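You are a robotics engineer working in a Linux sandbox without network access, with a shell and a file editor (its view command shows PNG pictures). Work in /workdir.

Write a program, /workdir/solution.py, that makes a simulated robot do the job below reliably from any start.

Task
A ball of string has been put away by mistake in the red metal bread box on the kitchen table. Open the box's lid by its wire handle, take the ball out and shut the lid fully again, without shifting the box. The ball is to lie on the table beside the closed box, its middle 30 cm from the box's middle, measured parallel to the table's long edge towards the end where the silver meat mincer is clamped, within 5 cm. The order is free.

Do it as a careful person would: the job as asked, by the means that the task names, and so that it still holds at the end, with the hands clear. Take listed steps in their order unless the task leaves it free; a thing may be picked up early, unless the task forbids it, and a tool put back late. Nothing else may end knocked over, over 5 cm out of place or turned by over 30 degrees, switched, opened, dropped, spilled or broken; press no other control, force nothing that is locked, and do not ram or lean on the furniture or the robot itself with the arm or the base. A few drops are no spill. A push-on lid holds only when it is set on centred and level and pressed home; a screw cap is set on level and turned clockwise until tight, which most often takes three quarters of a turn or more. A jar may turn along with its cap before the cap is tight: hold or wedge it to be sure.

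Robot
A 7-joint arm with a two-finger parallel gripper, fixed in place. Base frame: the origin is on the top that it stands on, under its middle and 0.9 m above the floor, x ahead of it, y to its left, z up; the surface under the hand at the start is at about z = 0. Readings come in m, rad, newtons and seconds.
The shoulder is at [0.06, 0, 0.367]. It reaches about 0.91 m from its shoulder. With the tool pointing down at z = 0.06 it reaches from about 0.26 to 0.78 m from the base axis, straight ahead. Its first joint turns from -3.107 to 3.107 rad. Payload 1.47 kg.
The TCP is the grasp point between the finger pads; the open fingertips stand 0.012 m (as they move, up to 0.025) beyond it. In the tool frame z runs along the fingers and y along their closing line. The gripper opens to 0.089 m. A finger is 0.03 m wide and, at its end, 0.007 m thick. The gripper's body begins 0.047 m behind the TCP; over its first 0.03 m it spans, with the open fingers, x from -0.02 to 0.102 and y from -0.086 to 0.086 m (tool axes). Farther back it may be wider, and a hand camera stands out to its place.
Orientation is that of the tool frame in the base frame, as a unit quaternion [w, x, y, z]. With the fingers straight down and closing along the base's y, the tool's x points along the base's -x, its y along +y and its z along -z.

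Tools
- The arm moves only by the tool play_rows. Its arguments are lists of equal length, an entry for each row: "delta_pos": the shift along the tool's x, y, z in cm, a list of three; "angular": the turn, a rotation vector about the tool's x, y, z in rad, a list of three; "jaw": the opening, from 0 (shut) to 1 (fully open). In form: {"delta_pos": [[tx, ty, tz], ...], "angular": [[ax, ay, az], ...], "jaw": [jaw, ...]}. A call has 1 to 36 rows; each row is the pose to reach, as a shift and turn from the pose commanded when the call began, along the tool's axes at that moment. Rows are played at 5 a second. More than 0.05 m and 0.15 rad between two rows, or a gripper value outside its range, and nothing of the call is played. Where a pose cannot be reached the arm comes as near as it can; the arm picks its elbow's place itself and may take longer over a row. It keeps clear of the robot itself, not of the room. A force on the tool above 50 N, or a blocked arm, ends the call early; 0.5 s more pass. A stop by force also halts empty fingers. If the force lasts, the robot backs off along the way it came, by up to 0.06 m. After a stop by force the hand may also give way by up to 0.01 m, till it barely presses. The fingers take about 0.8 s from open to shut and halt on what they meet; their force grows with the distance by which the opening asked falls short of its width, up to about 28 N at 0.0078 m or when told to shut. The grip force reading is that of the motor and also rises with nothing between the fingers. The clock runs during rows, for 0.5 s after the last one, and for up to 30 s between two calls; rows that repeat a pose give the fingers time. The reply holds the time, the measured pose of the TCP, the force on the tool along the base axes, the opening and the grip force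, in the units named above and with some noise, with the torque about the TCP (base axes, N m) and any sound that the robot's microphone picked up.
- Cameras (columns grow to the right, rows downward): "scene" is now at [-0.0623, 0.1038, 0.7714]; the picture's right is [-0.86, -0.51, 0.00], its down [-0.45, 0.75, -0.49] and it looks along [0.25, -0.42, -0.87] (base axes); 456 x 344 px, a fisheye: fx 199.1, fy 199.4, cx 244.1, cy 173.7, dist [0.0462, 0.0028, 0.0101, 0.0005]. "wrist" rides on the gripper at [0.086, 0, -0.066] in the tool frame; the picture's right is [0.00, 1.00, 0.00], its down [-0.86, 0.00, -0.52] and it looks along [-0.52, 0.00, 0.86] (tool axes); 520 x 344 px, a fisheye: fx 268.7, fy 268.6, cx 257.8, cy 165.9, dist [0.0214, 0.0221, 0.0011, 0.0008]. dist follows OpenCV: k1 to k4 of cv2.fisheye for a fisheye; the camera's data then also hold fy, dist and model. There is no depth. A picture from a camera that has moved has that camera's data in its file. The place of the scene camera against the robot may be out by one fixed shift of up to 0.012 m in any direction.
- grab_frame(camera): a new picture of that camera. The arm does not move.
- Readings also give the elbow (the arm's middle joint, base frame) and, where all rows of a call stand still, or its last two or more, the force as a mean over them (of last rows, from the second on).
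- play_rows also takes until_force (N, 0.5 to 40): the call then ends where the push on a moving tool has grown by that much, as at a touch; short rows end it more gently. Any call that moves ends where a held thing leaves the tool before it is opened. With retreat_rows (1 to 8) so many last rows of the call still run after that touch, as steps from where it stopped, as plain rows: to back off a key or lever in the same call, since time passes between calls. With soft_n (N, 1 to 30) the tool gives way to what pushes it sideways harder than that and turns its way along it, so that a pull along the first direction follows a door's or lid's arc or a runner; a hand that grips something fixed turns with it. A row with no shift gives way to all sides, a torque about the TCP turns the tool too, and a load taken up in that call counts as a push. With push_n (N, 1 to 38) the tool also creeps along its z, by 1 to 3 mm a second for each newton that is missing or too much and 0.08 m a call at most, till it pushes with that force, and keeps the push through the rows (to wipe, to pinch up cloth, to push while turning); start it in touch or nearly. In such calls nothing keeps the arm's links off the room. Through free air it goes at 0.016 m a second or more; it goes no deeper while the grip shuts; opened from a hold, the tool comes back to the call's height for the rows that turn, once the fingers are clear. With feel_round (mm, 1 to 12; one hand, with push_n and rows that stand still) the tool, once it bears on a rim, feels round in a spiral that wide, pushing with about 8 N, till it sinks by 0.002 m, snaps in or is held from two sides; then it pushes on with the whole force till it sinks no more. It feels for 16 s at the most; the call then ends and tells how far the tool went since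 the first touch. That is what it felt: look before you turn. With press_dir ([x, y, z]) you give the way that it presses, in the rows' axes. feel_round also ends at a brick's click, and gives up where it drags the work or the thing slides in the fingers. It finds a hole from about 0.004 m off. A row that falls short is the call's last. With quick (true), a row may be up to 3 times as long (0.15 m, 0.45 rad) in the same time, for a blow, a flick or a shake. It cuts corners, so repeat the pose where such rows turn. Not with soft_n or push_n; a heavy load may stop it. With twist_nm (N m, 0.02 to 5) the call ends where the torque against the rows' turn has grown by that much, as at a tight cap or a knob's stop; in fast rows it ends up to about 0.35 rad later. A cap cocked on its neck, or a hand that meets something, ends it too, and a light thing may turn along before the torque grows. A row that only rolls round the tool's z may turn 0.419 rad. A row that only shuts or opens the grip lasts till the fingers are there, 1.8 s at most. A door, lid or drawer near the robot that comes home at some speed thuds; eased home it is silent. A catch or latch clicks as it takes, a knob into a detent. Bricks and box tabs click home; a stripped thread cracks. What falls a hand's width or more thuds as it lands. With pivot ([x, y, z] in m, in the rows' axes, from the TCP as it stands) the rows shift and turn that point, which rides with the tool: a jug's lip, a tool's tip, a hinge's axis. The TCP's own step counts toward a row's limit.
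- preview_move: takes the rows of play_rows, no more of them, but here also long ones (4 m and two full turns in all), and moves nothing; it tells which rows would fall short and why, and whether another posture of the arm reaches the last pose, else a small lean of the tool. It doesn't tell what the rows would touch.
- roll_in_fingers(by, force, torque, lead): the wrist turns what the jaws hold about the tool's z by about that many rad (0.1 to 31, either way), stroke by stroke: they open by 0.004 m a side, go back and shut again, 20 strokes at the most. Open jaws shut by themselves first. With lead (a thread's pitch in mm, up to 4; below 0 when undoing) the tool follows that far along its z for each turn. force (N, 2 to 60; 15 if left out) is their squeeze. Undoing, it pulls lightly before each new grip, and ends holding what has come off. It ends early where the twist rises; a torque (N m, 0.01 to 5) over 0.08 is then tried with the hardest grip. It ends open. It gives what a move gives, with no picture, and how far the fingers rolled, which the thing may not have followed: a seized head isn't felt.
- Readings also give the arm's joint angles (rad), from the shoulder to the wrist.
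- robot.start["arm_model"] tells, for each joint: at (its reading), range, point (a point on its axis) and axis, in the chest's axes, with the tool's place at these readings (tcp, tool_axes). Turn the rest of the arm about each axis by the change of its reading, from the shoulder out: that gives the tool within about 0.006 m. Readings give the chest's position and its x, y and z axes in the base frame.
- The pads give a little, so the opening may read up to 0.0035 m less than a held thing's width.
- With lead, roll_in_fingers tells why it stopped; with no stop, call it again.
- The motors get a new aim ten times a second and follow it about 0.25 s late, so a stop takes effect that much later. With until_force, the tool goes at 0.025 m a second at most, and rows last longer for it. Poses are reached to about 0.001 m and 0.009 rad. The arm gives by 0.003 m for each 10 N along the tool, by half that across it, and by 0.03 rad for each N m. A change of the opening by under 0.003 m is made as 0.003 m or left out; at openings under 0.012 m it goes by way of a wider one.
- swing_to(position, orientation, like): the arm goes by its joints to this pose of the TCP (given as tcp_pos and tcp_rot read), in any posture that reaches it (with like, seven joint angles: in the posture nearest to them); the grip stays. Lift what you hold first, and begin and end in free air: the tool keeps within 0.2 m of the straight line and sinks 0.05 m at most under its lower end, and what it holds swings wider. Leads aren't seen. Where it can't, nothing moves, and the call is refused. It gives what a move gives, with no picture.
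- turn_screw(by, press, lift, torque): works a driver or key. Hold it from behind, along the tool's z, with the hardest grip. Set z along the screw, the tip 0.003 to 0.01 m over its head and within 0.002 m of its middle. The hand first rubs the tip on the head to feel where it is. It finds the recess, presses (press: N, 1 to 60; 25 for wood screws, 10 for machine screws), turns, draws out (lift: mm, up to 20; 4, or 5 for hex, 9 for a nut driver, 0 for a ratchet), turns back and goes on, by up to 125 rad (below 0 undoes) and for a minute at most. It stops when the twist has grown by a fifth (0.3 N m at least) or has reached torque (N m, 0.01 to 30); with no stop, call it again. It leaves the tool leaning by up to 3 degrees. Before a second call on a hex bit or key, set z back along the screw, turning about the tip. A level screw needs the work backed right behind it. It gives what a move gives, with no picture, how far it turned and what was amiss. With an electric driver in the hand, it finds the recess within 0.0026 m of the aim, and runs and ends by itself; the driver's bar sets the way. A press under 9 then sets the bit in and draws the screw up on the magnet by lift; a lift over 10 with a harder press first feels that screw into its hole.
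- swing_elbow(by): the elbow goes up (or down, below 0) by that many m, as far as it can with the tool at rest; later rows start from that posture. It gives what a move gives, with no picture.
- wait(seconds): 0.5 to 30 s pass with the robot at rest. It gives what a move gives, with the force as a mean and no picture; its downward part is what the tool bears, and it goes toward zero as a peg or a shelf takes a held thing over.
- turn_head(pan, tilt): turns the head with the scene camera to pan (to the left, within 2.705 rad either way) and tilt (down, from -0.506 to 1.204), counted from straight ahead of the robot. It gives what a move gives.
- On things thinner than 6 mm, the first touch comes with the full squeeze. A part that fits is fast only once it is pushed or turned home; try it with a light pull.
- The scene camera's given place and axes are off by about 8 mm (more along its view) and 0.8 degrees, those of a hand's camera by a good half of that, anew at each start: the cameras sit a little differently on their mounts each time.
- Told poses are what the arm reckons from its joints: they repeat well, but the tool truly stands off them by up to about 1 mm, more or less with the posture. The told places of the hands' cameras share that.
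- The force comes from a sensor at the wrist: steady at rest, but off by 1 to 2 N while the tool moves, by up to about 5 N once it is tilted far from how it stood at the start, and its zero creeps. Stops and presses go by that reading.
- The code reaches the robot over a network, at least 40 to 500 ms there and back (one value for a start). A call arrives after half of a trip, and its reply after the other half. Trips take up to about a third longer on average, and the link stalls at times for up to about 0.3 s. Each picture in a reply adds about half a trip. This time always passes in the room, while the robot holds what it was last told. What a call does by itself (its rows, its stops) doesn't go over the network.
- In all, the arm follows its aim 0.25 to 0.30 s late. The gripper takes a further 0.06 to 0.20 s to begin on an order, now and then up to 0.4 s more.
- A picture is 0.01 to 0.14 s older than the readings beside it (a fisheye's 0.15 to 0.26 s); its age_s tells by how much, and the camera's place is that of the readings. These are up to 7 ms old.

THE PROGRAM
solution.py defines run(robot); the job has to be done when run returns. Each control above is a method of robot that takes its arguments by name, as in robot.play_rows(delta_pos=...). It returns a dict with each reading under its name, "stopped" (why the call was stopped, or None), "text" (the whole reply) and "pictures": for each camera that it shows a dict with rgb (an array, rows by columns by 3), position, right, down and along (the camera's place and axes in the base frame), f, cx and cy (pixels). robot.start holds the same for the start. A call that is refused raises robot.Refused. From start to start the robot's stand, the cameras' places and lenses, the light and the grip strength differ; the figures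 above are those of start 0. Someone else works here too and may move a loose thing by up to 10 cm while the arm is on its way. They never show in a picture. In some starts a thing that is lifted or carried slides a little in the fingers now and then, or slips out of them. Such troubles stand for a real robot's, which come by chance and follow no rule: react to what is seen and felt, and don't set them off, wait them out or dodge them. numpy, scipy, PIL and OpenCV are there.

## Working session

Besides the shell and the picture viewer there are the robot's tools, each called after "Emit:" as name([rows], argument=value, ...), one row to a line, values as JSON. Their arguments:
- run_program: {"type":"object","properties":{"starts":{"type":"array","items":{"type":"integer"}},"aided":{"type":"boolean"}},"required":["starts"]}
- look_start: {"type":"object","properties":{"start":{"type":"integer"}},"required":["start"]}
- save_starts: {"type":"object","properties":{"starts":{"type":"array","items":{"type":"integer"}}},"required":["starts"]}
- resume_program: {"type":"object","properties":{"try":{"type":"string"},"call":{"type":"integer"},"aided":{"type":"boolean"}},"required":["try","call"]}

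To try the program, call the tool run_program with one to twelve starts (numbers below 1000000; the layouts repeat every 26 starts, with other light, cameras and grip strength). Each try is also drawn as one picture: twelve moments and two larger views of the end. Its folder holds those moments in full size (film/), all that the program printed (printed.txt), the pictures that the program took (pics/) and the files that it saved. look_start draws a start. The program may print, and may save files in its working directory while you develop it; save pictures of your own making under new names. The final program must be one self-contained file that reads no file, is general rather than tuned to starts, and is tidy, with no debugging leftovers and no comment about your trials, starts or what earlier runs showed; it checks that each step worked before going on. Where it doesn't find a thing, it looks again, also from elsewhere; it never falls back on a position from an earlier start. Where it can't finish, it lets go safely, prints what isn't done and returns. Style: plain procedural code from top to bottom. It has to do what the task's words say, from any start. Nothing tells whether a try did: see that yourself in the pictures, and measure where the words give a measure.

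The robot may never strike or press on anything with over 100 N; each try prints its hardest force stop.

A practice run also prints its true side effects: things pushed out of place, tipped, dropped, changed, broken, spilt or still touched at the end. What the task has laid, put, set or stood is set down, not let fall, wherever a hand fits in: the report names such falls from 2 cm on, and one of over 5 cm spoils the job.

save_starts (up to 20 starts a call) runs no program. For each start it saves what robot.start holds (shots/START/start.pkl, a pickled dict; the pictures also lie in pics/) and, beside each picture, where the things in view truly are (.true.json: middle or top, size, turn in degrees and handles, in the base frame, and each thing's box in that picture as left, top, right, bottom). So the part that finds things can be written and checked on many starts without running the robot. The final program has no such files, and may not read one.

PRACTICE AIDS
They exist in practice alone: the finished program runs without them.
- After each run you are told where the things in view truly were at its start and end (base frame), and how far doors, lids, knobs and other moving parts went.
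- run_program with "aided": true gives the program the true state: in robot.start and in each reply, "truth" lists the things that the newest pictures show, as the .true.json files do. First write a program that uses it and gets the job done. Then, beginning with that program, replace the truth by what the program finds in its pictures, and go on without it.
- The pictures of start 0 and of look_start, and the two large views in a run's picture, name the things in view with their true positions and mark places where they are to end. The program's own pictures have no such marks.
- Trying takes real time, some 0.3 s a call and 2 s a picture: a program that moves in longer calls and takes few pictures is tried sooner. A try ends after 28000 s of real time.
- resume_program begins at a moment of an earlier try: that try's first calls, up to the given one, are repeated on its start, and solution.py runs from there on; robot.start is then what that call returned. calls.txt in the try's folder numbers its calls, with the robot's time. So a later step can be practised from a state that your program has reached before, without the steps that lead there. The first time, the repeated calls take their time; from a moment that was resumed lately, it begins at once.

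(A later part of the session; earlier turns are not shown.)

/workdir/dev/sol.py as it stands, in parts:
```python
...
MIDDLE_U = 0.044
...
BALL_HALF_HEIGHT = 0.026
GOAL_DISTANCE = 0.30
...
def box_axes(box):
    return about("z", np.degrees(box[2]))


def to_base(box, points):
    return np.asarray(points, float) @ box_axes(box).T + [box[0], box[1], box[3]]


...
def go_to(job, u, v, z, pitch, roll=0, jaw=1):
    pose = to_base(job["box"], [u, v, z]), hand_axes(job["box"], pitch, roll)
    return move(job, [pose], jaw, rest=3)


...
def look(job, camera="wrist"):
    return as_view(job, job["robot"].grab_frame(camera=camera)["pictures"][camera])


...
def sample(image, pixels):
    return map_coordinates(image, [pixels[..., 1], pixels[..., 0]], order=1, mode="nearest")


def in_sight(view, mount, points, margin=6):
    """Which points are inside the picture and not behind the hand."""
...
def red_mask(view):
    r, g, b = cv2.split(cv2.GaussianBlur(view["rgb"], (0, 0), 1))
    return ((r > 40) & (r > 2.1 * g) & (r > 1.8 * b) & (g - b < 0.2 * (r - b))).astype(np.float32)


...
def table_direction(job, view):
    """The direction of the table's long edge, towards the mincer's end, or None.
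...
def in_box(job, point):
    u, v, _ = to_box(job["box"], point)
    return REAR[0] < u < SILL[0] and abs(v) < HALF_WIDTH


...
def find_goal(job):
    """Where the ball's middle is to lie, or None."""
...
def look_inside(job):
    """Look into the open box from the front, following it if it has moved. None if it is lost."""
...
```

```bash
cd /workdir && wc dev/sol.py && cat dev/sol.py
```

```text
  826  4512 34692 dev/sol.py
"""Take the ball of string out of the bread box, lay it on the table and shut the box.

The box's own axes start on the table under the middle of the lid's hinge: u runs to
the box's front, v along the hinge, z up. Lengths are in m; lid and hand angles are in degrees.
"""
import cv2
import numpy as np
from scipy.ndimage import map_coordinates
from scipy.spatial import cKDTree
from scipy.spatial.transform import Rotation

UP = np.array([0.0, 0.0, 1.0])

# The shape of the box and of the ball.
FLOOR_Z = 0.010             # height of the box's floor and of the hinge
LID_RADIUS = 0.1694
HALF_WIDTH = 0.178
SILL = (0.1692, 0.006)      # u, z of the floor's front edge
SEAM = (-0.002, 0.1803)     # u, z of the gap between lid and top
REAR = (-0.085, 0.183)      # u, z of the top's rear edge
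MIDDLE_U = 0.044
WIRE_ARM = 0.2056           # from the hinge to the handle's bar
WIRE_RISE = 12.1            # the bar's angle above level when the lid is shut
WIRE_WIDTH = 0.008
LID_OPEN = 77.0             # a little short of the lid's stop
BALL_RADIUS = 0.029
BALL_HALF_HEIGHT = 0.026

GOAL_DISTANCE = 0.30
GOAL_SLACK = 0.02
WIRE_JAW = 0.3              # opening with which the fingers pass the wire
WIRE_BACK = 0.012           # the wire is held this far beyond the TCP
BALL_BACK = 0.009           # and the ball's middle this far
CARRY_LIFT = 0.008
WRIST_RADIUS = 0.056


# ---------------------------------------------------------------- moving

def measured_pose(reply):
    w, x, y, z = reply["tcp_rot"]
    return np.array(reply["tcp_pos"], float), Rotation.from_quat([x, y, z, w]).as_matrix()


def move(job, poses, jaw=None, step=0.03, rest=0, **options):
    """Go through the poses in straight lines. True if the last one was reached."""
    if jaw is not None:
        job["jaw"] = float(jaw)
    rows = []
    p0, r0 = job["pose"]
    for p, r in poses:
        turn = Rotation.from_matrix(r0.T @ r).as_rotvec()
        count = int(np.ceil(max(1, np.linalg.norm(p - p0) / step, np.linalg.norm(turn) / 0.12)))
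        for share in np.arange(1, count + 1) / count:
            rows.append((p0 + share * (p - p0), r0 @ Rotation.from_rotvec(share * turn).as_matrix()))
        p0, r0 = p, r
    rows += [rows[-1]] * rest
    for first in range(0, len(rows), 36):
        part = rows[first:first + 36]
        p0, r0 = job["pose"]
        reply = job["robot"].play_rows(
            delta_pos=[(100 * r0.T @ (p - p0)).tolist() for p, _ in part],
            angular=[Rotation.from_matrix(r0.T @ r).as_rotvec().tolist() for _, r in part],
            jaw=[job["jaw"]] * len(part), **options)
        job["reply"], job["pose"] = reply, part[-1]
        p, r = measured_pose(reply)
        short = (np.linalg.norm(p - part[-1][0]) > 0.006
                 or Rotation.from_matrix(r.T @ part[-1][1]).magnitude() > 0.05)
        if reply["stopped"] or short or "out of reach" in reply["text"]:
            job["pose"] = p, r
            return False
    return True


def set_jaw(job, jaw):
    """Open or shut the fingers where they are and return their opening."""
    move(job, [job["pose"]], jaw)
    return job["reply"]["gripper_width"]


def back_off(job, distance):
    p, r = job["pose"]
    return move(job, [(p - distance * r[:, 2], r)], step=0.02, rest=3)


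def lean_elbow(job):
    """Put the elbow on the side where the wrist stays bent while the hand points at the box."""
    p, r = job["pose"]
    like = np.array(job["reply"]["joint angles"], float)
    twist = np.sign(np.cross(p, box_axes(job["box"])[:, 0])[2])
    like[0] += like[2] - twist
    like[2] = twist
    x, y, z, w = Rotation.from_matrix(r).as_quat()
    try:
        job["reply"] = job["robot"].swing_to(
            position=p.tolist(), orientation=[w, x, y, z], like=like.tolist())
    except job["robot"].Refused:
        return
    if job["reply"]["stopped"]:
        job["pose"] = measured_pose(job["reply"])


def about(axis, degrees):
    return Rotation.from_euler(axis, degrees, degrees=True).as_matrix()


def box_axes(box):
    return about("z", np.degrees(box[2]))


def to_base(box, points):
    return np.asarray(points, float) @ box_axes(box).T + [box[0], box[1], box[3]]


def to_box(box, points):
    return (np.asarray(points, float) - [box[0], box[1], box[3]]) @ box_axes(box)


def hand_axes(box, pitch, roll=0, yaw=0):
    """The hand pointing at the box's front and down by pitch.

    With roll 0 the camera trails below the hand; with roll 90 it is beside it, towards +v.
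    """
    straight_down = np.diag([1.0, -1.0, -1.0])
    return box_axes(box) @ about("z", yaw) @ about("y", 90 - pitch) @ straight_down @ about("z", -roll)


def go_to(job, u, v, z, pitch, roll=0, jaw=1):
    pose = to_base(job["box"], [u, v, z]), hand_axes(job["box"], pitch, roll)
    return move(job, [pose], jaw, rest=3)


# ---------------------------------------------------------------- cameras

def as_view(job, picture):
    return dict(picture, rgb=picture["rgb"].astype(np.float32),
                tool=measured_pose(job["reply"]), gap=job["reply"]["gripper_width"])


def look(job, camera="wrist"):
    return as_view(job, job["robot"].grab_frame(camera=camera)["pictures"][camera])


def camera_pose(view, mount):
    """The camera's place and axes, corrected by its mount's shift and turn."""
    axes = np.column_stack([view["right"], view["down"], view["along"]])
    return view["position"] + axes @ mount[:3], axes @ Rotation.from_rotvec(mount[3:]).as_matrix()


def lens(view, angle):
    """Distance from the picture's middle, in focal lengths, of a ray at this angle."""
    if view.get("model") != "fisheye":
        return np.tan(np.minimum(angle, 1.5))
    return angle * (1 + sum(k * angle ** (2 * i + 2) for i, k in enumerate(view["dist"])))


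def project(view, mount, points):
    eye, axes = camera_pose(view, mount)
    q = (points - eye) @ axes
    across = np.hypot(q[..., 0], q[..., 1]) + 1e-12
    scale = lens(view, np.arctan2(across, q[..., 2])) / across
    return np.stack([view["cx"] + view["f"] * scale * q[..., 0],
                     view["cy"] + view.get("fy", view["f"]) * scale * q[..., 1]], -1)


def rays(view, mount, columns, rows):
    x, y = (columns - view["cx"]) / view["f"], (rows - view["cy"]) / view.get("fy", view["f"])
    across = np.hypot(x, y) + 1e-12
    angles = np.linspace(0, 1.5, 300)
    angle = np.interp(across, lens(view, angles), angles)
    q = np.stack([np.sin(angle) * x / across, np.sin(angle) * y / across, np.cos(angle)], -1)
    return q @ camera_pose(view, mount)[1].T


def sample(image, pixels):
    return map_coordinates(image, [pixels[..., 1], pixels[..., 0]], order=1, mode="nearest")


def in_sight(view, mount, points, margin=6):
    """Which points are inside the picture and not behind the hand."""
    pixels = project(view, mount, points)
    size = np.array(view["rgb"].shape[1::-1])
    seen = np.all((pixels > margin) & (pixels < size - 1 - margin), -1)
    p, r = view["tool"]
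    eye = (view["position"] - p) @ r
    if np.linalg.norm(eye) < 0.15:
        ray = (points - p) @ r - eye
        for face in (0.018, -0.018):
            share = (face - eye[0]) / np.minimum(ray[..., 0], -1e-9)
            y, z = eye[1] + share * ray[..., 1], eye[2] + share * ray[..., 2]
            finger = (z < 0.033 - 0.14 * view["gap"]) & (np.abs(y) > view["gap"] / 2 - 0.005)
            seen &= ~((share < 1) & (finger | (z < -0.03)))
    return seen


def level_grid(middle, reach, cell):
    steps = np.arange(-reach, reach + cell / 2, cell)
    x, y = np.meshgrid(steps, steps)
    return np.stack([x, y, 0 * x], -1) + middle


def red_mask(view):
    r, g, b = cv2.split(cv2.GaussianBlur(view["rgb"], (0, 0), 1))
    return ((r > 40) & (r > 2.1 * g) & (r > 1.8 * b) & (g - b < 0.2 * (r - b))).astype(np.float32)


# ---------------------------------------------------------------- seeing the box

def red_spot(views):
    """The middle of the largest red patch within reach, or None."""
    grid = level_grid([0, 0, 0.1], 1.0, 0.01)
    red = np.max([sample(red_mask(view), project(view, np.zeros(6), grid)) * in_sight(view, np.zeros(6), grid, 1)
                  for view in views], 0)
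    radius = np.hypot(grid[..., 0], grid[..., 1])
    cover = cv2.GaussianBlur(red, (0, 0), 7) * ((radius > 0.35) & (radius < 0.9))
    best = np.unravel_index(np.argmax(cover), cover.shape)
    return grid[best] if cover[best] > 0.15 else None


def rough_poses(view, mount):
    """Poses that the box may have, from the outline of its red patch. Its front faces the robot."""
    spot = red_spot([view])
    if spot is None:
        return []
    cell = 0.005
    grid = level_grid(spot, 0.4, cell)
    red = (sample(red_mask(view), project(view, mount, grid)) > 0.5) & in_sight(view, mount, grid, 1)
    red = cv2.morphologyEx(red.astype(np.uint8), cv2.MORPH_CLOSE, np.ones((5, 5), np.uint8))
    outlines = cv2.findContours(red, cv2.RETR_EXTERNAL, cv2.CHAIN_APPROX_SIMPLE)[0]
    if not outlines:
        return []
    middle, size, turn = cv2.minAreaRect(max(outlines, key=cv2.contourArea))
    middle = grid[0, 0, :2] + cell * np.array(middle)
    poses = []
    for yaw in np.radians([turn, turn + 90] if size[0] < size[1] else [turn + 90, turn]):
        front = np.array([np.cos(yaw), np.sin(yaw)])
        if middle @ front > 0:
            yaw, front = yaw + np.pi, -front
        poses += [np.r_[middle + u * front, yaw, 0.0] for u in (-0.02, -0.05, 0.01, 0.04)]
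    return poses


def box_edges(eye, opened):
    """Points on the edges of the box's red faces: (points, along, inward, kind) for each edge."""
    span = np.linspace(-0.16, 0.16, 33)

    def bar(u, z, v=span):
        return np.column_stack([u + 0 * v, v, z + 0 * v])

    if opened:
        u = np.linspace(0.03, 0.16, 20)
        return [(bar(*SILL), [0, 1, 0], [-1, 0, 0], "outline")] + [
            (bar(u, FLOOR_Z, side * HALF_WIDTH + 0 * u), [1, 0, 0], [0, -side, 0], "wall")
            for side in (-1, 1)]
    high = eye[2] > 0.25
    arc = np.radians(np.arange(12, 85 if high else 70, 3))
    edges = [(bar(LID_RADIUS * np.cos(arc), FLOOR_Z + LID_RADIUS * np.sin(arc), side * HALF_WIDTH + 0 * arc),
              bar(-np.sin(arc), np.cos(arc), 0 * arc), [0, -side, 0], "wall") for side in (-1, 1)]
    u, z = eye[0], eye[2] - FLOOR_Z
    graze = np.arctan2(z, u) - np.arccos(min(1, LID_RADIUS / np.hypot(u, z)))
    front = (LID_RADIUS * np.cos(graze), FLOOR_Z + LID_RADIUS * np.sin(graze)) if graze > 0 else SILL
    clear_of_legs = span[np.abs(np.abs(span) - 0.06) > 0.012]
    edges.append((bar(*front, clear_of_legs), [0, 1, 0], [-1, 0, 0], "outline"))
    if high:
        edges += [(bar(*SEAM), [0, 1, 0], [1, 0, 0], "seam"), (bar(*REAR), [0, 1, 0], [1, 0, 0], "outline")]
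    return edges


def match_edges(view, box, mount, opened, reach):
    """Search across each edge of the model, by reach pixels either way, for that edge in the picture."""
    def pixels(points):
        return project(view, mount, to_base(box, points))

    offsets = np.arange(-reach - 3, reach + 3.1, 0.5)
    found, expected = [], 0
    for points, along, inward, kind in box_edges(to_box(box, view["position"]), opened):
        at = pixels(points)
        tangent = pixels(points + 0.001 * np.asarray(along)) - at
        tangent /= np.linalg.norm(tangent, axis=1, keepdims=True)
        normal = tangent[:, ::-1] * [1, -1]
        normal *= np.sign(np.sum(normal * (at - pixels(points + 0.001 * np.asarray(inward))), 1))[:, None]
        strips = (at[:, None, None] + offsets[:, None, None] * normal[:, None, None]
                  + np.arange(-2, 3)[:, None] * tangent[:, None, None])
        red, green = (sample(view["rgb"][..., c], strips).mean(2) for c in (0, 1))
        tone = red - green if kind == "outline" else red
        if kind == "seam":
            score = tone[:, :-12] + tone[:, 12:] - 2 * tone[:, 6:-6]
        else:
            score = tone[:, 3:-9] + tone[:, 4:-8] - tone[:, 8:-4] - tone[:, 9:-3]
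        score *= red[:, :-12] > 1.25 * green[:, :-12]
        peak = 1 + np.argmax(score[:, 1:-1], 1)
        before, top, after = (score[np.arange(len(peak)), peak + k] for k in (-1, 0, 1))
        shift = offsets[6 + peak] + 0.5 * np.clip(
            (before - after) / (2 * np.minimum(before + after - 2 * top, -1e-6)), -1, 1)
        seen = in_sight(view, mount, to_base(box, points))
        expected += seen.sum()
        found.append(np.hstack([points, at + shift[:, None] * normal, normal])[seen & (top > 20)])
    return np.vstack(found), expected


def fit_box(job, views, box, opened=False, reaches=(14, 10, 6, 3, 3)):
    """Fit the box's pose and the camera's mount to the views.

    Returns both, and the share of edge points that agree in the worst view.
    """
    def misses(state, view, found):
        at = project(view, state[4:], to_base(state[:4], found[:, :3]))
        return np.sum((at - found[:, 3:5]) * found[:, 5:7], 1)

    state = np.r_[box, job["mount"]]
    prior = np.r_[box[:3], 0.0, job["mount_prior"]]
    firmness = 1 / np.r_[1, 1, 1, 0.001, job["mount_doubt"]] ** 2
    for reach in reaches:
        matches = [(view, *match_edges(view, state[:4], state[4:], opened, reach)) for view in views]
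        for _ in range(4):
            miss, *nudged = [np.concatenate([misses(state + nudge, view, found) for view, found, _ in matches])
                             for nudge in np.vstack([np.zeros(10), 1e-5 * np.eye(10)])]
            slope = (np.array(nudged) - miss) / 1e-5
            weighted = slope / (1 + (4 * miss / reach) ** 2) / (reach / 3) ** 2
            state = state - np.linalg.solve(weighted @ slope.T + np.diag(firmness),
                                            weighted @ miss + firmness * (state - prior))
    share = min(np.sum(np.abs(misses(state, view, found)) < 1.8) / max(expected, 20)
                for view, found, expected in matches)
    return state[:4], state[4:], share


def locate_box(job, view):
    """Find the box, shut or open, in one view, from its last pose or from scratch. True if it was found."""
    last = [] if job["box"] is None else [job["box"]]
    fits = []
    for guess in last + rough_poses(view, job["mount"]):
        fits += [fit_box(job, [view], guess, opened, (25, 18, 12, 6, 3, 3)) for opened in (False, True)
                 if job["lid"] > 0 or not opened]
        fits.sort(key=lambda fit: -fit[2])
        if fits[0][2] > 0.9:
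            break
    if not fits or fits[0][2] < 0.75:
        return False
    job["box"], job["mount"], _ = fits[0]
    return True


def wire_place(angle):
    rise = np.radians(WIRE_RISE + angle)
    return np.stack([WIRE_ARM * np.cos(rise), 0 * rise, FLOOR_Z + WIRE_ARM * np.sin(rise)], -1)


def lid_angle(job, view, guess):
    """The lid's angle, near the guess, from where the handle's steel bar crosses the red, or None."""
    angles = np.arange(max(guess - 14, -2), min(guess + 14, 80), 0.2)
    bar = wire_place(angles)[:, None] + np.linspace(-0.04, 0.04, 17)[:, None] * [0, 1, 0]
< truncated lines 354-447 >
... -1.3, 1.3, 2.6)):
        move(job, [pose], rest=3)
        if "head pan, tilt" in job["reply"]:
            job["robot"].turn_head(pan=pan, tilt=0.9)
        views += [look(job), look(job, "scene")]
    move(job, poses[::-1])
    return views


def look_down_on(job, spot, aside):
    """Look at a spot from above, with the hand turned off the radial, where its last joint would run out."""
    heading = np.arctan2(-spot[1], -spot[0]) + 0.5 + aside
    axes = hand_axes([0, 0, heading], 90)
    place = spot[:2] + 0.2 * axes[:2, 0]
    place *= min(1, 0.58 / np.linalg.norm(place))
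    move(job, [(np.r_[place, 0.43], axes)], 1, rest=3)
    return look(job)


def find_box(job, views):
    """Find the box from above, beginning with these views. True if it was found."""
    for attempt, aside in enumerate((0.0, 0.3, -0.2, 0.6)):
        spot = red_spot(views)
        if spot is None or attempt == 2:
            spot = red_spot(look_round(job))
        if spot is None:
            return False
        views = [look_down_on(job, spot, aside)]
        if locate_box(job, views[0]):
            job["views"] = views
            return True
    return False


def add_view(job, view, reaches=(14, 10, 6, 3, 3)):
    """Refine the shut box's pose with one more view. False if the views disagree."""
    box, mount, share = fit_box(job, job["views"] + [view], job["box"], False, reaches)
    if share < 0.6:
        return False
    job["box"], job["mount"] = box, mount
    job["views"].append(view)
    return True


def survey(job, views):
    """Measure the shut box, the camera's mount and the table's edge from several sides."""
    for _ in range(3):
        if not find_box(job, views):
            return False
        for stand in ((0.17, 0.0, 0.28, 85, 0), (0.22, 0.0, 0.38, 80, 45), (0.20, 0.06, 0.33, 70, 90)):
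            go_to(job, *stand)
            views = [look(job)]
            if not add_view(job, views[0]):
                break
        else:
            return True
    return False


def find_goal(job):
    """Where the ball's middle is to lie, or None."""
    stands = [(0.25, -0.10, 0.40, 90), (0.30, -0.18, 0.36, 90)]
    views = list(job["views"])
    while job["towards_mincer"] is None and (views or stands):
        if not views:
            go_to(job, *stands.pop(0))
            views.append(look(job))
        job["towards_mincer"] = table_direction(job, views.pop(0))
    if job["towards_mincer"] is None:
        return None
    return to_base(job["box"], [MIDDLE_U, 0, BALL_HALF_HEIGHT]) + GOAL_DISTANCE * job["towards_mincer"]


def look_inside(job):
    """Look into the open box from the front, following it if it has moved. None if it is lost."""
    for _ in range(3):
        go_to(job, 0.18, 0.0, 0.26, 75)
        view, before = look(job), job["box"]
        if not locate_box(job, view):
            go_to(job, 0.25, 0.0, 0.42, 90)
            if not find_box(job, [look(job)]):
                return None
        elif np.linalg.norm((job["box"] - before)[:2]) < 0.007 and abs(job["box"][2] - before[2]) < 0.03:
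            job["box"] = before
            return view
    return None


# ---------------------------------------------------------------- the lid

def wire_pose(job, angle, back=WIRE_BACK):
    axes = hand_axes(job["box"], 45 + angle / 3, 90)
    return to_base(job["box"], wire_place(angle)) - back * axes[:, 2], axes


def held_angle(job):
    """The lid's angle from where the hand holds the wire."""
    p, r = measured_pose(job["reply"])
    u, _, z = to_box(job["box"], p + WIRE_BACK * r[:, 2])
    return max(np.degrees(np.arctan2(z - FLOOR_Z, u)) - WIRE_RISE, 0.0)


def holds_wire(job):
    return abs(job["reply"]["gripper_width"] - WIRE_WIDTH) < 0.004


def face_wire(job, angle):
    """Bring the fingers in front of where the handle is at this angle of the lid, and look."""
    go_to(job, 0.20, 0.06, 0.33, 70, 90)
    lean_elbow(job)
    if not move(job, [wire_pose(job, angle, 0.07)], WIRE_JAW, rest=3, until_force=8):
        back_off(job, 0.05)
    return look(job)


def take_wire(job):
    if not move(job, [wire_pose(job, job["lid"])], WIRE_JAW, step=0.01, until_force=5):
        return False
    set_jaw(job, 0)
    return holds_wire(job)


def leave_wire(job):
    set_jaw(job, WIRE_JAW)
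    back_off(job, 0.06)


def turn_lid(job, target):
    """Lead the handle along its arc, a stretch at a time. True if it got there."""
    while abs(target - job["lid"]) > 0.01:
        end = job["lid"] + np.clip(target - job["lid"], -19, 19)
        angles = np.linspace(job["lid"], end, 2 + int(abs(end - job["lid"]) / 2))[1:]
        arrived = move(job, [wire_pose(job, angle) for angle in angles], rest=2)
        job["lid"] = end if arrived else held_angle(job)
        if not arrived or not holds_wire(job) or np.linalg.norm(job["reply"]["force"]) > 25:
            return False
    return True


def press_lid_home(job):
    """Ease the lid down until it meets the floor. True if that was at the shut angle."""
    for force in (8, 14, 22):
        angles = np.arange(job["lid"] - 0.3, -2.5, -0.3)
        move(job, [wire_pose(job, angle) for angle in angles], until_force=force)
        job["lid"] = held_angle(job)
        if job["lid"] < 0.8 or not holds_wire(job):
            break
    return job["lid"] < 0.8 and holds_wire(job)


def aim_at_wire(job):
    """Face the handle, wherever on its arc it has come to rest; if it is not seen, where it was left."""
    for guess in (job["lid"], 0, 25, 50, 75):
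        angle = lid_angle(job, face_wire(job, guess), guess)
        if angle is not None and abs(angle - guess) > 3:
            angle = lid_angle(job, face_wire(job, angle), angle)
        if angle is not None:
            job["lid"] = angle
            break
    else:
        face_wire(job, job["lid"])
    move(job, [wire_pose(job, job["lid"], 0.05)])


def open_lid(job):
    """Open the lid by its handle. True once it stands open."""
    for _ in range(4):
        if job["lid"] > 1:
            aim_at_wire(job)
        if job["lid"] > 1 or add_view(job, face_wire(job, 0.0), (5, 3, 3)):
            job["mount_prior"], job["mount_doubt"] = job["mount"], np.full(6, 1e-5)
            opened = take_wire(job) and turn_lid(job, LID_OPEN)
            leave_wire(job)
            if opened:
                return True
        if job["lid"] <= 1:
            go_to(job, 0.25, 0.0, 0.40, 90)
            if not survey(job, [look(job)]):
                return False
    return False


def shut_lid(job):
    """Shut the lid by its handle. True once it was felt to be home and is not seen to stand off."""
    for _ in range(4):
        look_inside(job)
        aim_at_wire(job)
        shut = take_wire(job) and turn_lid(job, min(job["lid"], 3.0)) and press_lid_home(job)
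        leave_wire(job)
        angle = lid_angle(job, look(job), job["lid"])
        if angle is not None:
            job["lid"] = angle
        if shut and job["lid"] < 1:
            return True
    return False


# ---------------------------------------------------------------- the ball

def block(*ranges):
    """Points 5 mm apart that fill a block."""
    steps = [np.linspace(low, high, 1 + int(np.ceil((high - low) / 0.005))) for low, high in ranges]
    return np.stack(np.meshgrid(*steps), -1).reshape(-1, 3)


def box_cloud(lid):
    """Points on the box's walls, top, lid and handle, in its own axes."""
    width = (-HALF_WIDTH, HALF_WIDTH)
    walls = np.vstack([block((REAR[0], 0.18), (v, v), (0, 0.185)) for v in width])
    walls = walls[(walls[:, 0] < 0) | (np.hypot(walls[:, 0], walls[:, 2] - FLOOR_Z) < 0.177)]
    rim = block((LID_RADIUS, LID_RADIUS), width, (0, 0))
    shell = [rim @ about("y", -angle).T + FLOOR_Z * UP for angle in np.arange(lid, 120, 1.7)]
    return np.vstack([walls, *shell, wire_place(lid) + block((0, 0), (-0.065, 0.065), (0, 0)),
                      block((REAR[0], SEAM[0]), width, (SEAM[1], SEAM[1])),
                      block((REAR[0], REAR[0]), width, (0, REAR[1]))])


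def hand_cloud():
    """Points in the open fingers, their links, the camera and the wrist, in the tool's axes."""
    rod = block((WRIST_RADIUS, WRIST_RADIUS), (0, 0), (-0.22, -0.08))
    wrist = np.vstack([rod @ about("z", angle) for angle in range(0, 360, 6)])
    fingers = [block((-0.015, 0.015), y, (-0.047, 0.02)) for y in ((-0.06, -0.045), (0.045, 0.06))]
    body = block((-0.02, 0.02), (-0.086, 0.086), (-0.077, -0.047))
    camera = block((0.102, 0.102), (-0.025, 0.025), (-0.09, -0.047))
    return np.vstack([*fingers, body, camera, wrist])


def choose_grasp(job, ball):
    """The hand's pitch and yaw with which it comes at the ball clear of the box, or None.

    On the table the hand leans towards the box's middle line, away from what stands to the sides.
    """
    box, hand = job["box"], hand_cloud()
    obstacles = cKDTree(box_cloud(job["lid"]))
    ground = FLOOR_Z if in_box(job, ball) else 0.0
    best_room, best = 0.005, None
    inwards = 0 if in_box(job, ball) else -np.degrees(np.arctan2(to_box(box, ball)[1], 0.25))
    for yaw in sorted((0, -15, 15, -30, 30, -45, 45), key=lambda yaw: abs(yaw - inwards)):
        for pitch in (58, 55, 52, 63, 70, 80):
            axes = hand_axes(box, pitch, 0, yaw)
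            points = to_box(box, ball + (hand - BALL_BACK * UP) @ axes.T)
            way = box_axes(box).T @ axes[:, 2]
            swept = np.vstack([points - back * way for back in (0, 0.03, 0.06, 0.09, 0.12)])
            room = min(obstacles.query(swept, distance_upper_bound=0.012)[0].min(), 0.012)
            if room > best_room and points[:, 2].min() > ground + 0.004:
                best_room, best = room, (pitch, yaw)
        if best_room >= 0.012:
            break
    return best


def search_ball(job, inside_first):
    """Look for the ball in the box and on the table, from several places."""
    stands = [(0.33, 0.0, 0.28, 90), (0.40, -0.08, 0.40, 90), (0.25, -0.12, 0.38, 90)]
    if job["lid"] > 45:
        stands.insert(0 if inside_first else 1, "inside")
        stands.append((0.24, -0.05, 0.18, 60))
    for stand in stands:
        if stand == "inside":
            view = look_inside(job)
        else:
            go_to(job, *stand)
            view = look(job)
        ball = None if view is None else see_ball(job, view)
        if ball is not None:
            return ball
    return None


def holds_ball(job):
    return 0.04 < job["reply"]["gripper_width"] < 0.07


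def take_ball(job, ball):
    """Close in on the ball, looking again on the way, and grip it. Returns the hand's pitch, or None."""
    lean_elbow(job)
    for _ in range(2):
        grasp = choose_grasp(job, ball)
        if grasp is None:
            return None
        axes = hand_axes(job["box"], grasp[0], 0, grasp[1])
        if not move(job, [(ball - 0.16 * axes[:, 2], axes)], 1, step=0.02, rest=3):
            return None
        ball = see_ball(job, look(job))
        if ball is None:
            return None
        if choose_grasp(job, ball) == grasp:
            break
    clear = job["pose"]
    if move(job, [(ball - 0.07 * axes[:, 2], axes)], step=0.01, rest=3, until_force=5):
        before, ball = ball, see_ball(job, look(job))
        if ball is not None and np.linalg.norm(ball - before) < 0.015:
            way = [(ball - back * axes[:, 2], axes) for back in (0.06, BALL_BACK)]
            if move(job, way, step=0.01, until_force=5):
                set_jaw(job, 0)
                if holds_ball(job):
                    return grasp[0]
                set_jaw(job, 1)
    move(job, [clear], step=0.02)
    return None


def carry_ball(job, pitch, goal):
    """Carry the ball low over the floor and the table to the goal and set it down. True if it got there."""
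    p, r = job["pose"]
    u, v, _ = to_box(job["box"], p)
    axes = hand_axes(job["box"], pitch)
    end = goal - BALL_BACK * axes[:, 2]
    way = []
    if u < SILL[0] + 0.05:
        way = [(to_base(job["box"], [SILL[0] + 0.05, v / 2, 0]) + (p[2] + CARRY_LIFT) * UP, r)]
    carried = (move(job, [(p + CARRY_LIFT * UP, r)], step=0.003) and holds_ball(job)
               and move(job, way + [(end + CARRY_LIFT * UP, axes)], step=0.012) and holds_ball(job))
    if holds_ball(job):
        p, r = job["pose"]
        move(job, [(np.r_[p[:2], end[2] - 0.012], r)], step=0.002, until_force=3)
    set_jaw(job, 1)
    p, r = job["pose"]
    if to_box(job["box"], p)[0] < SILL[0]:
        back_off(job, 0.14)
    else:
        move(job, [(p + 0.12 * UP, r)], step=0.02)
    return carried


def lay_ball(job, inside_first):
    """Bring the ball to its goal, again if it slips or is moved. True once it is seen lying there."""
    for attempt in range(7):
        ball = search_ball(job, inside_first)
        goal = find_goal(job)
        if ball is None or goal is None:
            return False
        off = np.linalg.norm((ball - goal)[:2])
        if off < GOAL_SLACK or attempt == 6:
            return off < 2 * GOAL_SLACK
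        pitch = take_ball(job, ball)
        inside_first = in_box(job, ball)
        if pitch is not None and carry_ball(job, pitch, goal):
            inside_first = False


# ---------------------------------------------------------------- the job

def do_job(job):
    """Do the steps in turn and return what is left undone."""
    views = [as_view(job, picture) for picture in job["robot"].start["pictures"].values()]
    p, r = job["pose"]
    move(job, [(np.array([0.93 * p[0], 0.93 * p[1], max(p[2], 0.43)]), r)], 1)
    if not survey(job, views):
        return ["the bread box was not found; the ball is still in it"]
    if find_goal(job) is None:
        return ["the table's long edge was not found; the ball is still in the box"]

    undone = []
    opened = open_lid(job)
    if not opened:
        undone.append("the lid could not be opened; the ball is still in the box")
    laid = opened and lay_ball(job, True)
    if job["lid"] > 1 and not shut_lid(job):
        undone.append("the lid is not fully shut")
    if opened and not (laid and lay_ball(job, False)):
        undone.append("the ball does not lie at its place")
    go_to(job, 0.33, 0.0, 0.28, 90)
    return undone


def run(robot):
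    job = {"robot": robot, "reply": robot.start, "pose": measured_pose(robot.start), "jaw": 1.0,
           "box": None, "lid": 0.0, "views": [], "towards_mincer": None,
           "mount": np.zeros(6), "mount_prior": np.zeros(6),
           "mount_doubt": np.array([0.005, 0.005, 0.008, 0.008, 0.008, 0.008])}
    try:
        undone = do_job(job)
    except robot.Refused as refusal:
        undone = [f"the job was broken off, as the robot refused a call: {refusal}"]
        job["pose"] = measured_pose(job["reply"])
        set_jaw(job, min(1.0, job["reply"]["gripper_width"] / 0.089 + 0.2))
        back_off(job, 0.08)
    for item in undone:
        print("Not done:", item)
    if not undone:
        print("Done: the ball lies at its place and the lid is shut.")
```

```bash
cd /workdir && cat dev/t8.py; ls dev; ls
```

```text
import pickle,glob,sys,numpy as np,cv2,sol
from sol import *
np.set_printoptions(precision=3,suppress=True,linewidth=200)
def td(job,view,k):
    box, mount, cell = job["box"], job["mount"], 0.005
    grid = level_grid([0.15, 0, 0], 0.65, cell)
    points = to_base(box, grid); pixels = project(view, mount, points)
    r, g, b = cv2.split(cv2.GaussianBlur(view["rgb"],(0,0),1) if k else view['rgb'])
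    tone=[np.clip((r - g) / (r + g + b + 20), -0.03, 0.12),np.log((r+10)/(g+10)),np.log((r+10)/(b+10)),np.log((r+10)**2/(b+10)/(g+10))/2][k]
    warmth = cv2.GaussianBlur(sample(tone, pixels), (0, 0), 1.5)
    behind_box = sample(cv2.dilate(red_mask(view), np.ones((31, 31), np.uint8)), pixels) > 0
    usable = in_sight(view, mount, points) & ~behind_box
    u, v = grid[usable][:, :2].T
    slope_v, slope_u = (slope[usable] for slope in np.gradient(warmth))
    T=np.arange(-45, 45, 0.5);S=[]
    for turn in np.radians(T):
        offset = v * np.cos(turn) - u * np.sin(turn)
        fall = -np.sign(offset) * (slope_v * np.cos(turn) - slope_u * np.sin(turn))
        if k: fall=np.clip(fall,-.04,.04)
        lines = np.bincount(((offset + 1.2) / cell).astype(int), fall)
        S.append(cell * np.convolve(lines, np.ones(3)).max())
    S=np.array(S);e=T+np.degrees(box[2])-135
    return e[S.argmax()],S.max(),S[np.abs(e)>12].max()
R=[]
for rn in sorted(glob.glob('/workdir/runs/00[78]_*')+glob.glob('/workdir/runs/012_*')):
    L=pickle.load(open(rn+'/log.pkl','rb'));job=L[-1]['job']
    for n in (range(4) if '012' not in rn else range(8,18)):
        v=dict(L[n]['view'],rgb=L[n]['view']['rgb'].astype(np.float32))
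        R.append([n if '012' not in rn else 9,int(rn.split('start')[1])]+sum([list(td(job,v,k)) for k in range(4)],[]))
R=np.array(R);np.save('/tmp/R.npy',R)
for n in(0,1,2,3,9):
    x=R[R[:,0]==n]
    print(n,len(x),' | '.join('bad %d err %.1f score %.3f..%.3f false<=%.3f ratio>=%.1f'%((np.abs(x[:,2+3*k])>3).sum(),np.abs(x[:,2+3*k]).max(),x[:,3+3*k].min(),x[:,3+3*k].max(),x[:,4+3*k].max(),(x[:,3+3*k]/x[:,4+3*k]).min()) for k in range(4)))
aided.py
kin.py
logm.py
lv.py
mont.py
plan.py
scen1.py
scen2.py
scen3.py
see0.py
shape.pkl
sol.py
t1.py
t2.py
t3.py
t4.py
t5.py
t6.py
t7.py
t8.py
wrap.py
dev
pics
runs
shots
solution.py
start0
```

```bash
cd /workdir && sed -n 348,452p dev/sol.py; cat dev/wrap.py; ls runs
```

```text
def lid_angle(job, view, guess):
    """The lid's angle, near the guess, from where the handle's steel bar crosses the red, or None."""
    angles = np.arange(max(guess - 14, -2), min(guess + 14, 80), 0.2)
    bar = wire_place(angles)[:, None] + np.linspace(-0.04, 0.04, 17)[:, None] * [0, 1, 0]
    eye = to_box(job["box"], camera_pose(view, job["mount"])[0])
    across = np.cross(bar - eye, [0, 1, 0])
    across /= np.linalg.norm(across, axis=-1, keepdims=True)
    seen = in_sight(view, job["mount"], to_base(job["box"], bar))
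    r, g, _ = cv2.split(view["rgb"])

    def redness(*offsets):
        pixels = project(view, job["mount"], to_base(job["box"], [bar + offset * across for offset in offsets]))
        return np.sum(sample((r - g) / (r + g + 20), pixels).mean(0) * seen, 1) / seen.sum(1).clip(1)

    paler, redder = np.sort([redness(-0.0065, -0.005), redness(0.005, 0.0065)], 0)
    steel = redness(-0.003, -0.0015, 0, 0.0015, 0.003)
    score = (0.75 * paler + 0.25 * redder - steel) / (np.abs(steel) + 0.15) * (seen.mean(1) > 0.4)
    return max(angles[np.argmax(score)], 0.0) if score.max() > 0.45 else None


# ---------------------------------------------------------------- seeing the table and the ball

def table_direction(job, view):
    """The direction of the table's long edge, towards the mincer's end, or None.

    The box stands at the end without the mincer and faces the rest of the table.
    """
    box, mount, cell = job["box"], job["mount"], 0.005
    grid = level_grid([0.15, 0, 0], 0.65, cell)
    points = to_base(box, grid)
    pixels = project(view, mount, points)
    r, g, b = cv2.split(view["rgb"])
    warmth = cv2.GaussianBlur(sample(np.clip((r - g) / (r + g + b + 20), -0.03, 0.12), pixels), (0, 0), 1.5)
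    behind_box = sample(cv2.dilate(red_mask(view), np.ones((31, 31), np.uint8)), pixels) > 0
    usable = in_sight(view, mount, points) & ~behind_box
    u, v = grid[usable][:, :2].T
    slope_v, slope_u = (slope[usable] for slope in np.gradient(warmth))
    best_score, best_turn = 0, 0
    for turn in np.radians(np.arange(-45, 45, 0.25)):
        offset = v * np.cos(turn) - u * np.sin(turn)
        fall = -np.sign(offset) * (slope_v * np.cos(turn) - slope_u * np.sin(turn))
        lines = np.bincount(((offset + 1.2) / cell).astype(int), fall)
        score = cell * np.convolve(lines, np.ones(3)).max()
        if score > best_score:
            best_score, best_turn = score, turn
    if best_score < 0.015:
        return None
    return box_axes(box) @ [np.cos(best_turn), np.sin(best_turn), 0]


def in_box(job, point):
    u, v, _ = to_box(job["box"], point)
    return REAR[0] < u < SILL[0] and abs(v) < HALF_WIDTH


def see_ball(job, view):
    """The middle of the round tan patch of the ball's size, in the box or on the table, or None."""
    r, g, b = cv2.split(cv2.GaussianBlur(view["rgb"], (0, 0), 1.5))
    tan = np.maximum((g - b - 0.6 * np.abs(r - g)) / (r + g + b + 20), -0.02) * (r > 0.95 * g)
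    eye = camera_pose(view, job["mount"])[0]
    best_flaw, best = 1.1, None
    for level in np.arange(0, 0.12, 0.005):
        mask = cv2.morphologyEx((tan > level).astype(np.uint8), cv2.MORPH_OPEN, np.ones((5, 5), np.uint8))
        _, labels, stats, _ = cv2.connectedComponentsWithStats(mask)
        for label in np.flatnonzero((stats[:, 4] > 200) & (stats[:, 4] < 30000)):
            patch = labels == label
            around = (cv2.dilate(patch.astype(np.uint8), np.ones((21, 21), np.uint8)) > 0) & ~patch
            contrast = np.median(tan[patch]) - np.median(tan[around])
            rows, columns = np.nonzero(patch)
            bundle = rays(view, job["mount"], columns, rows)
            ray = bundle.mean(0)
            if ray[2] > -0.2 or contrast < 0.02:
                continue
            ray /= np.linalg.norm(ray)
            for ground in (FLOOR_Z, 0.0):
                distance = (job["box"][3] + ground + BALL_HALF_HEIGHT - eye[2]) / ray[2]
                if in_box(job, eye + distance * ray):
                    break
            narrow, wide = 2 * np.sqrt(np.linalg.eigvalsh(np.cov(bundle.T))[1:].clip(1e-12))
            radius = np.sqrt(narrow * wide)
            stray = np.mean(np.linalg.norm(bundle - ray, axis=1) > 1.1 * radius)
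            flaw = np.linalg.norm([np.log(radius * distance / BALL_RADIUS) / 0.2,
                                   np.log(wide / narrow) / 0.3, stray / 0.06, 0.03 / contrast])
            u, v, _ = to_box(job["box"], eye + distance * ray)
            if flaw < best_flaw and REAR[0] < u < 0.6 and abs(v) < 0.24:
                best_flaw, best = flaw, eye + distance * ray
    return best


# ---------------------------------------------------------------- finding the box

def look_round(job):
    """Views to all sides: the hand turns on the spot, and so does the head if there is one."""
    p, r = job["pose"]
    way = -1 if job["reply"]["joint angles"][6] > 0 else 1
    poses = [(p, r @ about("z", way * turn)) for turn in (0, 60, 120, 180)]
    views = []
    for pose, pan in zip(poses, (0.0, -1.3, 1.3, 2.6)):
        move(job, [pose], rest=3)
        if "head pan, tilt" in job["reply"]:
            job["robot"].turn_head(pan=pan, tilt=0.9)
        views += [look(job), look(job, "scene")]
    move(job, poses[::-1])
    return views



# ---- dev tracing
import pickle as _pk, time as _time, traceback as _tb
_T = open('trace.txt', 'w'); _LOG = []; _D = [0]
np.set_printoptions(precision=4, suppress=True, linewidth=220)
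def _fmt(x):
    if isinstance(x, dict): return 'view%d' % x['n'] if 'n' in x else 'dict'
    if isinstance(x, (list, tuple)): return '[' + ','.join(_fmt(y) for y in x[:4]) + ']'
    if isinstance(x, (float, np.floating)): return '%.3f' % x
    if isinstance(x, np.ndarray) and x.ndim == 2: return 'R'
    return str(x)
def _wrap(name):
    f = globals()[name]
    def g(job, *a, **k):
        quiet = name in ('move', 'look', 'see_ball', 'lid_angle', 'fit_box', 'choose_grasp', 'table_direction', 'lean_elbow')
        if not quiet: print('  ' * _D[0] + name, _fmt(a), file=_T, flush=True)
        _D[0] += 1; t = _time.process_time()
        out = f(job, *a, **k)
        _D[0] -= 1; r = job['reply']
        if name == 'look':
            out['n'] = len(_LOG)
            _LOG.append(dict(view=dict(out, rgb=out['rgb'].astype(np.uint8)), job={k: v for k, v in job.items() if k not in ('robot', 'views', 'reply')}, truth=r.get('truth'), stack=[s.name for s in _tb.extract_stack() if s.name != 'g'][-4:]))
        if name in ('move', 'lean_elbow'):
            uvz = to_box(job['box'], r['tcp_pos']) if job['box'] is not None else r['tcp_pos']
            print('  ' * _D[0] + name, out, 't', r['time'], 'uvz', np.round(uvz, 3), 'F', r['force'], 'w', r['gripper_width'], 'q', np.round(r['joint angles'], 2), r['stopped'] or '', 'OOR' if 'out of reach' in r['text'] else '', k or '', file=_T, flush=True)
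        else:
            print('  ' * _D[0] + name, _fmt(a) if quiet else '', '->', _fmt(out), 'lid %.1f' % job['lid'], 'cpu %.1f' % (_time.process_time() - t), file=_T, flush=True)
        return out
    globals()[name] = g
for _n in 'move look see_ball lid_angle fit_box choose_grasp table_direction lean_elbow survey find_box find_goal open_lid shut_lid lay_ball take_ball carry_ball search_ball look_inside aim_at_wire take_wire turn_lid press_lid_home do_job'.split(): _wrap(_n)
_run = run
def run(robot):
    try: _run(robot)
    finally: _pk.dump(_LOG, open('log.pkl', 'wb'))
002_start1
004_start0
005_start0
005_start10
005_start8
006_start1
006_start2
006_start3
006_start4
006_start5
006_start6
006_start7
006_start9
007_start0
007_start10
007_start8
008_start11
008_start12
008_start13
008_start14
008_start15
008_start16
008_start17
008_start18
008_start19
008_start20
008_start21
008_start22
009_start0
009_start16
009_start21
010_start0
010_start16
010_start21
011_start0
011_start16
011_start21
012_start0
012_start16
```

```bash
cd /workdir && python - <<'EOF'
s=open('dev/sol.py').read()
old=s[s.index('    r, g, b = cv2.split(view["rgb"])\n    warmth'):s.index('def in_box(job, point):')]
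new='''    r, g, _ = cv2.split(cv2.GaussianBlur(view["rgb"], (0, 0), 1))
    warmth = cv2.GaussianBlur(sample(np.log((r + 10) / (g + 10)), pixels), (0, 0), 1.5)
    behind_box = sample(cv2.dilate(red_mask(view), np.ones((31, 31), np.uint8)), pixels) > 0
    usable = in_sight(view, mount, points) & ~behind_box
    u, v = grid[usable][:, :2].T
    slope_v, slope_u = (slope[usable] for slope in np.gradient(warmth))
    turns, scores = np.radians(np.arange(-45, 45, 0.5)), []
    for turn in turns:
        offset = v * np.cos(turn) - u * np.sin(turn)
        fall = -np.sign(offset) * (slope_v * np.cos(turn) - slope_u * np.sin(turn))
        lines = np.bincount(((offset + 1.2) / cell).astype(int), np.clip(fall, -0.04, 0.04), minlength=3)
        scores.append(cell * np.convolve(lines, np.ones(3)).max())
    turn = turns[np.argmax(scores)]
    return max(scores), box_axes(box) @ [np.cos(turn), np.sin(turn), 0]


'''
s=s.replace(old,new)
s=s.replace('''    """The direction of the table's long edge, towards the mincer's end, or None.
''','''    """How plainly the table's long edge shows, and its direction towards the mincer's end.
''')
old=s[s.index('def find_goal(job):'):s.index('def look_inside(job):')]
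new='''def find_table_edge(job):
    """Find the table's long edge in the views so far, else from further off. True if it was found."""
    sightings = [table_direction(job, view) for view in job["views"]]
    for stand in ((0.25, -0.10, 0.40, 90), (0.30, -0.18, 0.36, 90)):
        if max(score for score, _ in sightings) > 0.04:
            break
        go_to(job, *stand)
        sightings.append(table_direction(job, look(job)))
    score, job["towards_mincer"] = max(sightings, key=lambda sighting: sighting[0])
    return score > 0.028


'''
s=s.replace(old,new)
s=s.replace('''        goal = find_goal(job)
        if ball is None or goal is None:
            return False
''','''        if ball is None:
            return False
        goal = to_base(job["box"], [MIDDLE_U, 0, BALL_HALF_HEIGHT]) + GOAL_DISTANCE * job["towards_mincer"]
''')
s=s.replace('''    if find_goal(job) is None:
''','''    if not find_table_edge(job):
''')
open('dev/sol.py','w').write(s)
w=open('dev/wrap.py').read().replace('find_goal','find_table_edge')
open('dev/wrap.py','w').write(w)
EOF
grep -n "find_goal\|towards_mincer" dev/sol.py; cp dev/sol.py solution.py
cat > dev/t9.py <<'EOF'
import pickle,glob,numpy as np,time
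from sol import *
for rn in sorted(glob.glob('/workdir/runs/00[78]_*')):
    L=pickle.load(open(rn+'/log.pkl','rb'));job=L[-1]['job']
    t=time.process_time()
    S=[table_direction(job,dict(L[n]['view'],rgb=L[n]['view']['rgb'].astype(np.float32))) for n in range(4)]
    sc,d=max(S,key=lambda s:s[0])
    print(rn[-12:],np.round([s for s,_ in S],3),'%.2f'%(np.degrees(np.arctan2(d[1],d[0]))-135),'cpu %.1f'%(time.process_time()-t))
EOF
cd dev && python t9.py
```

```text
509:    score, job["towards_mincer"] = max(sightings, key=lambda sighting: sighting[0])
771:        goal = to_base(job["box"], [MIDDLE_U, 0, BALL_HALF_HEIGHT]) + GOAL_DISTANCE * job["towards_mincer"]
808:           "box": None, "lid": 0.0, "views": [], "towards_mincer": None,
s/007_start0 [0.059 0.039 0.061 0.026] 0.19 cpu 0.1
/007_start10 [0.062 0.04  0.061 0.028] -0.99 cpu 0.1
s/007_start8 [0.064 0.04  0.061 0.025] -0.35 cpu 0.2
/008_start11 [0.057 0.039 0.057 0.03 ] -0.55 cpu 0.1
/008_start12 [0.062 0.039 0.058 0.032] -1.04 cpu 0.2
/008_start13 [0.074 0.041 0.061 0.027] -0.49 cpu 0.1
/008_start14 [0.058 0.039 0.056 0.034] -0.88 cpu 0.1
/008_start15 [0.056 0.039 0.054 0.031] 0.35 cpu 0.1
/008_start16 [0.073 0.034 0.061 0.025] -0.65 cpu 0.1
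/008_start17 [0.075 0.039 0.062 0.025] -0.50 cpu 0.1
/008_start18 [0.08  0.038 0.061 0.028] -0.40 cpu 0.1
/008_start19 [0.051 0.038 0.052 0.024] 0.48 cpu 0.1
/008_start20 [0.059 0.04  0.063 0.025] 0.58 cpu 0.1
/008_start21 [0.061 0.04  0.059 0.028] -0.97 cpu 0.1
/008_start22 [0.058 0.038 0.06  0.029] 0.52 cpu 0.1
```

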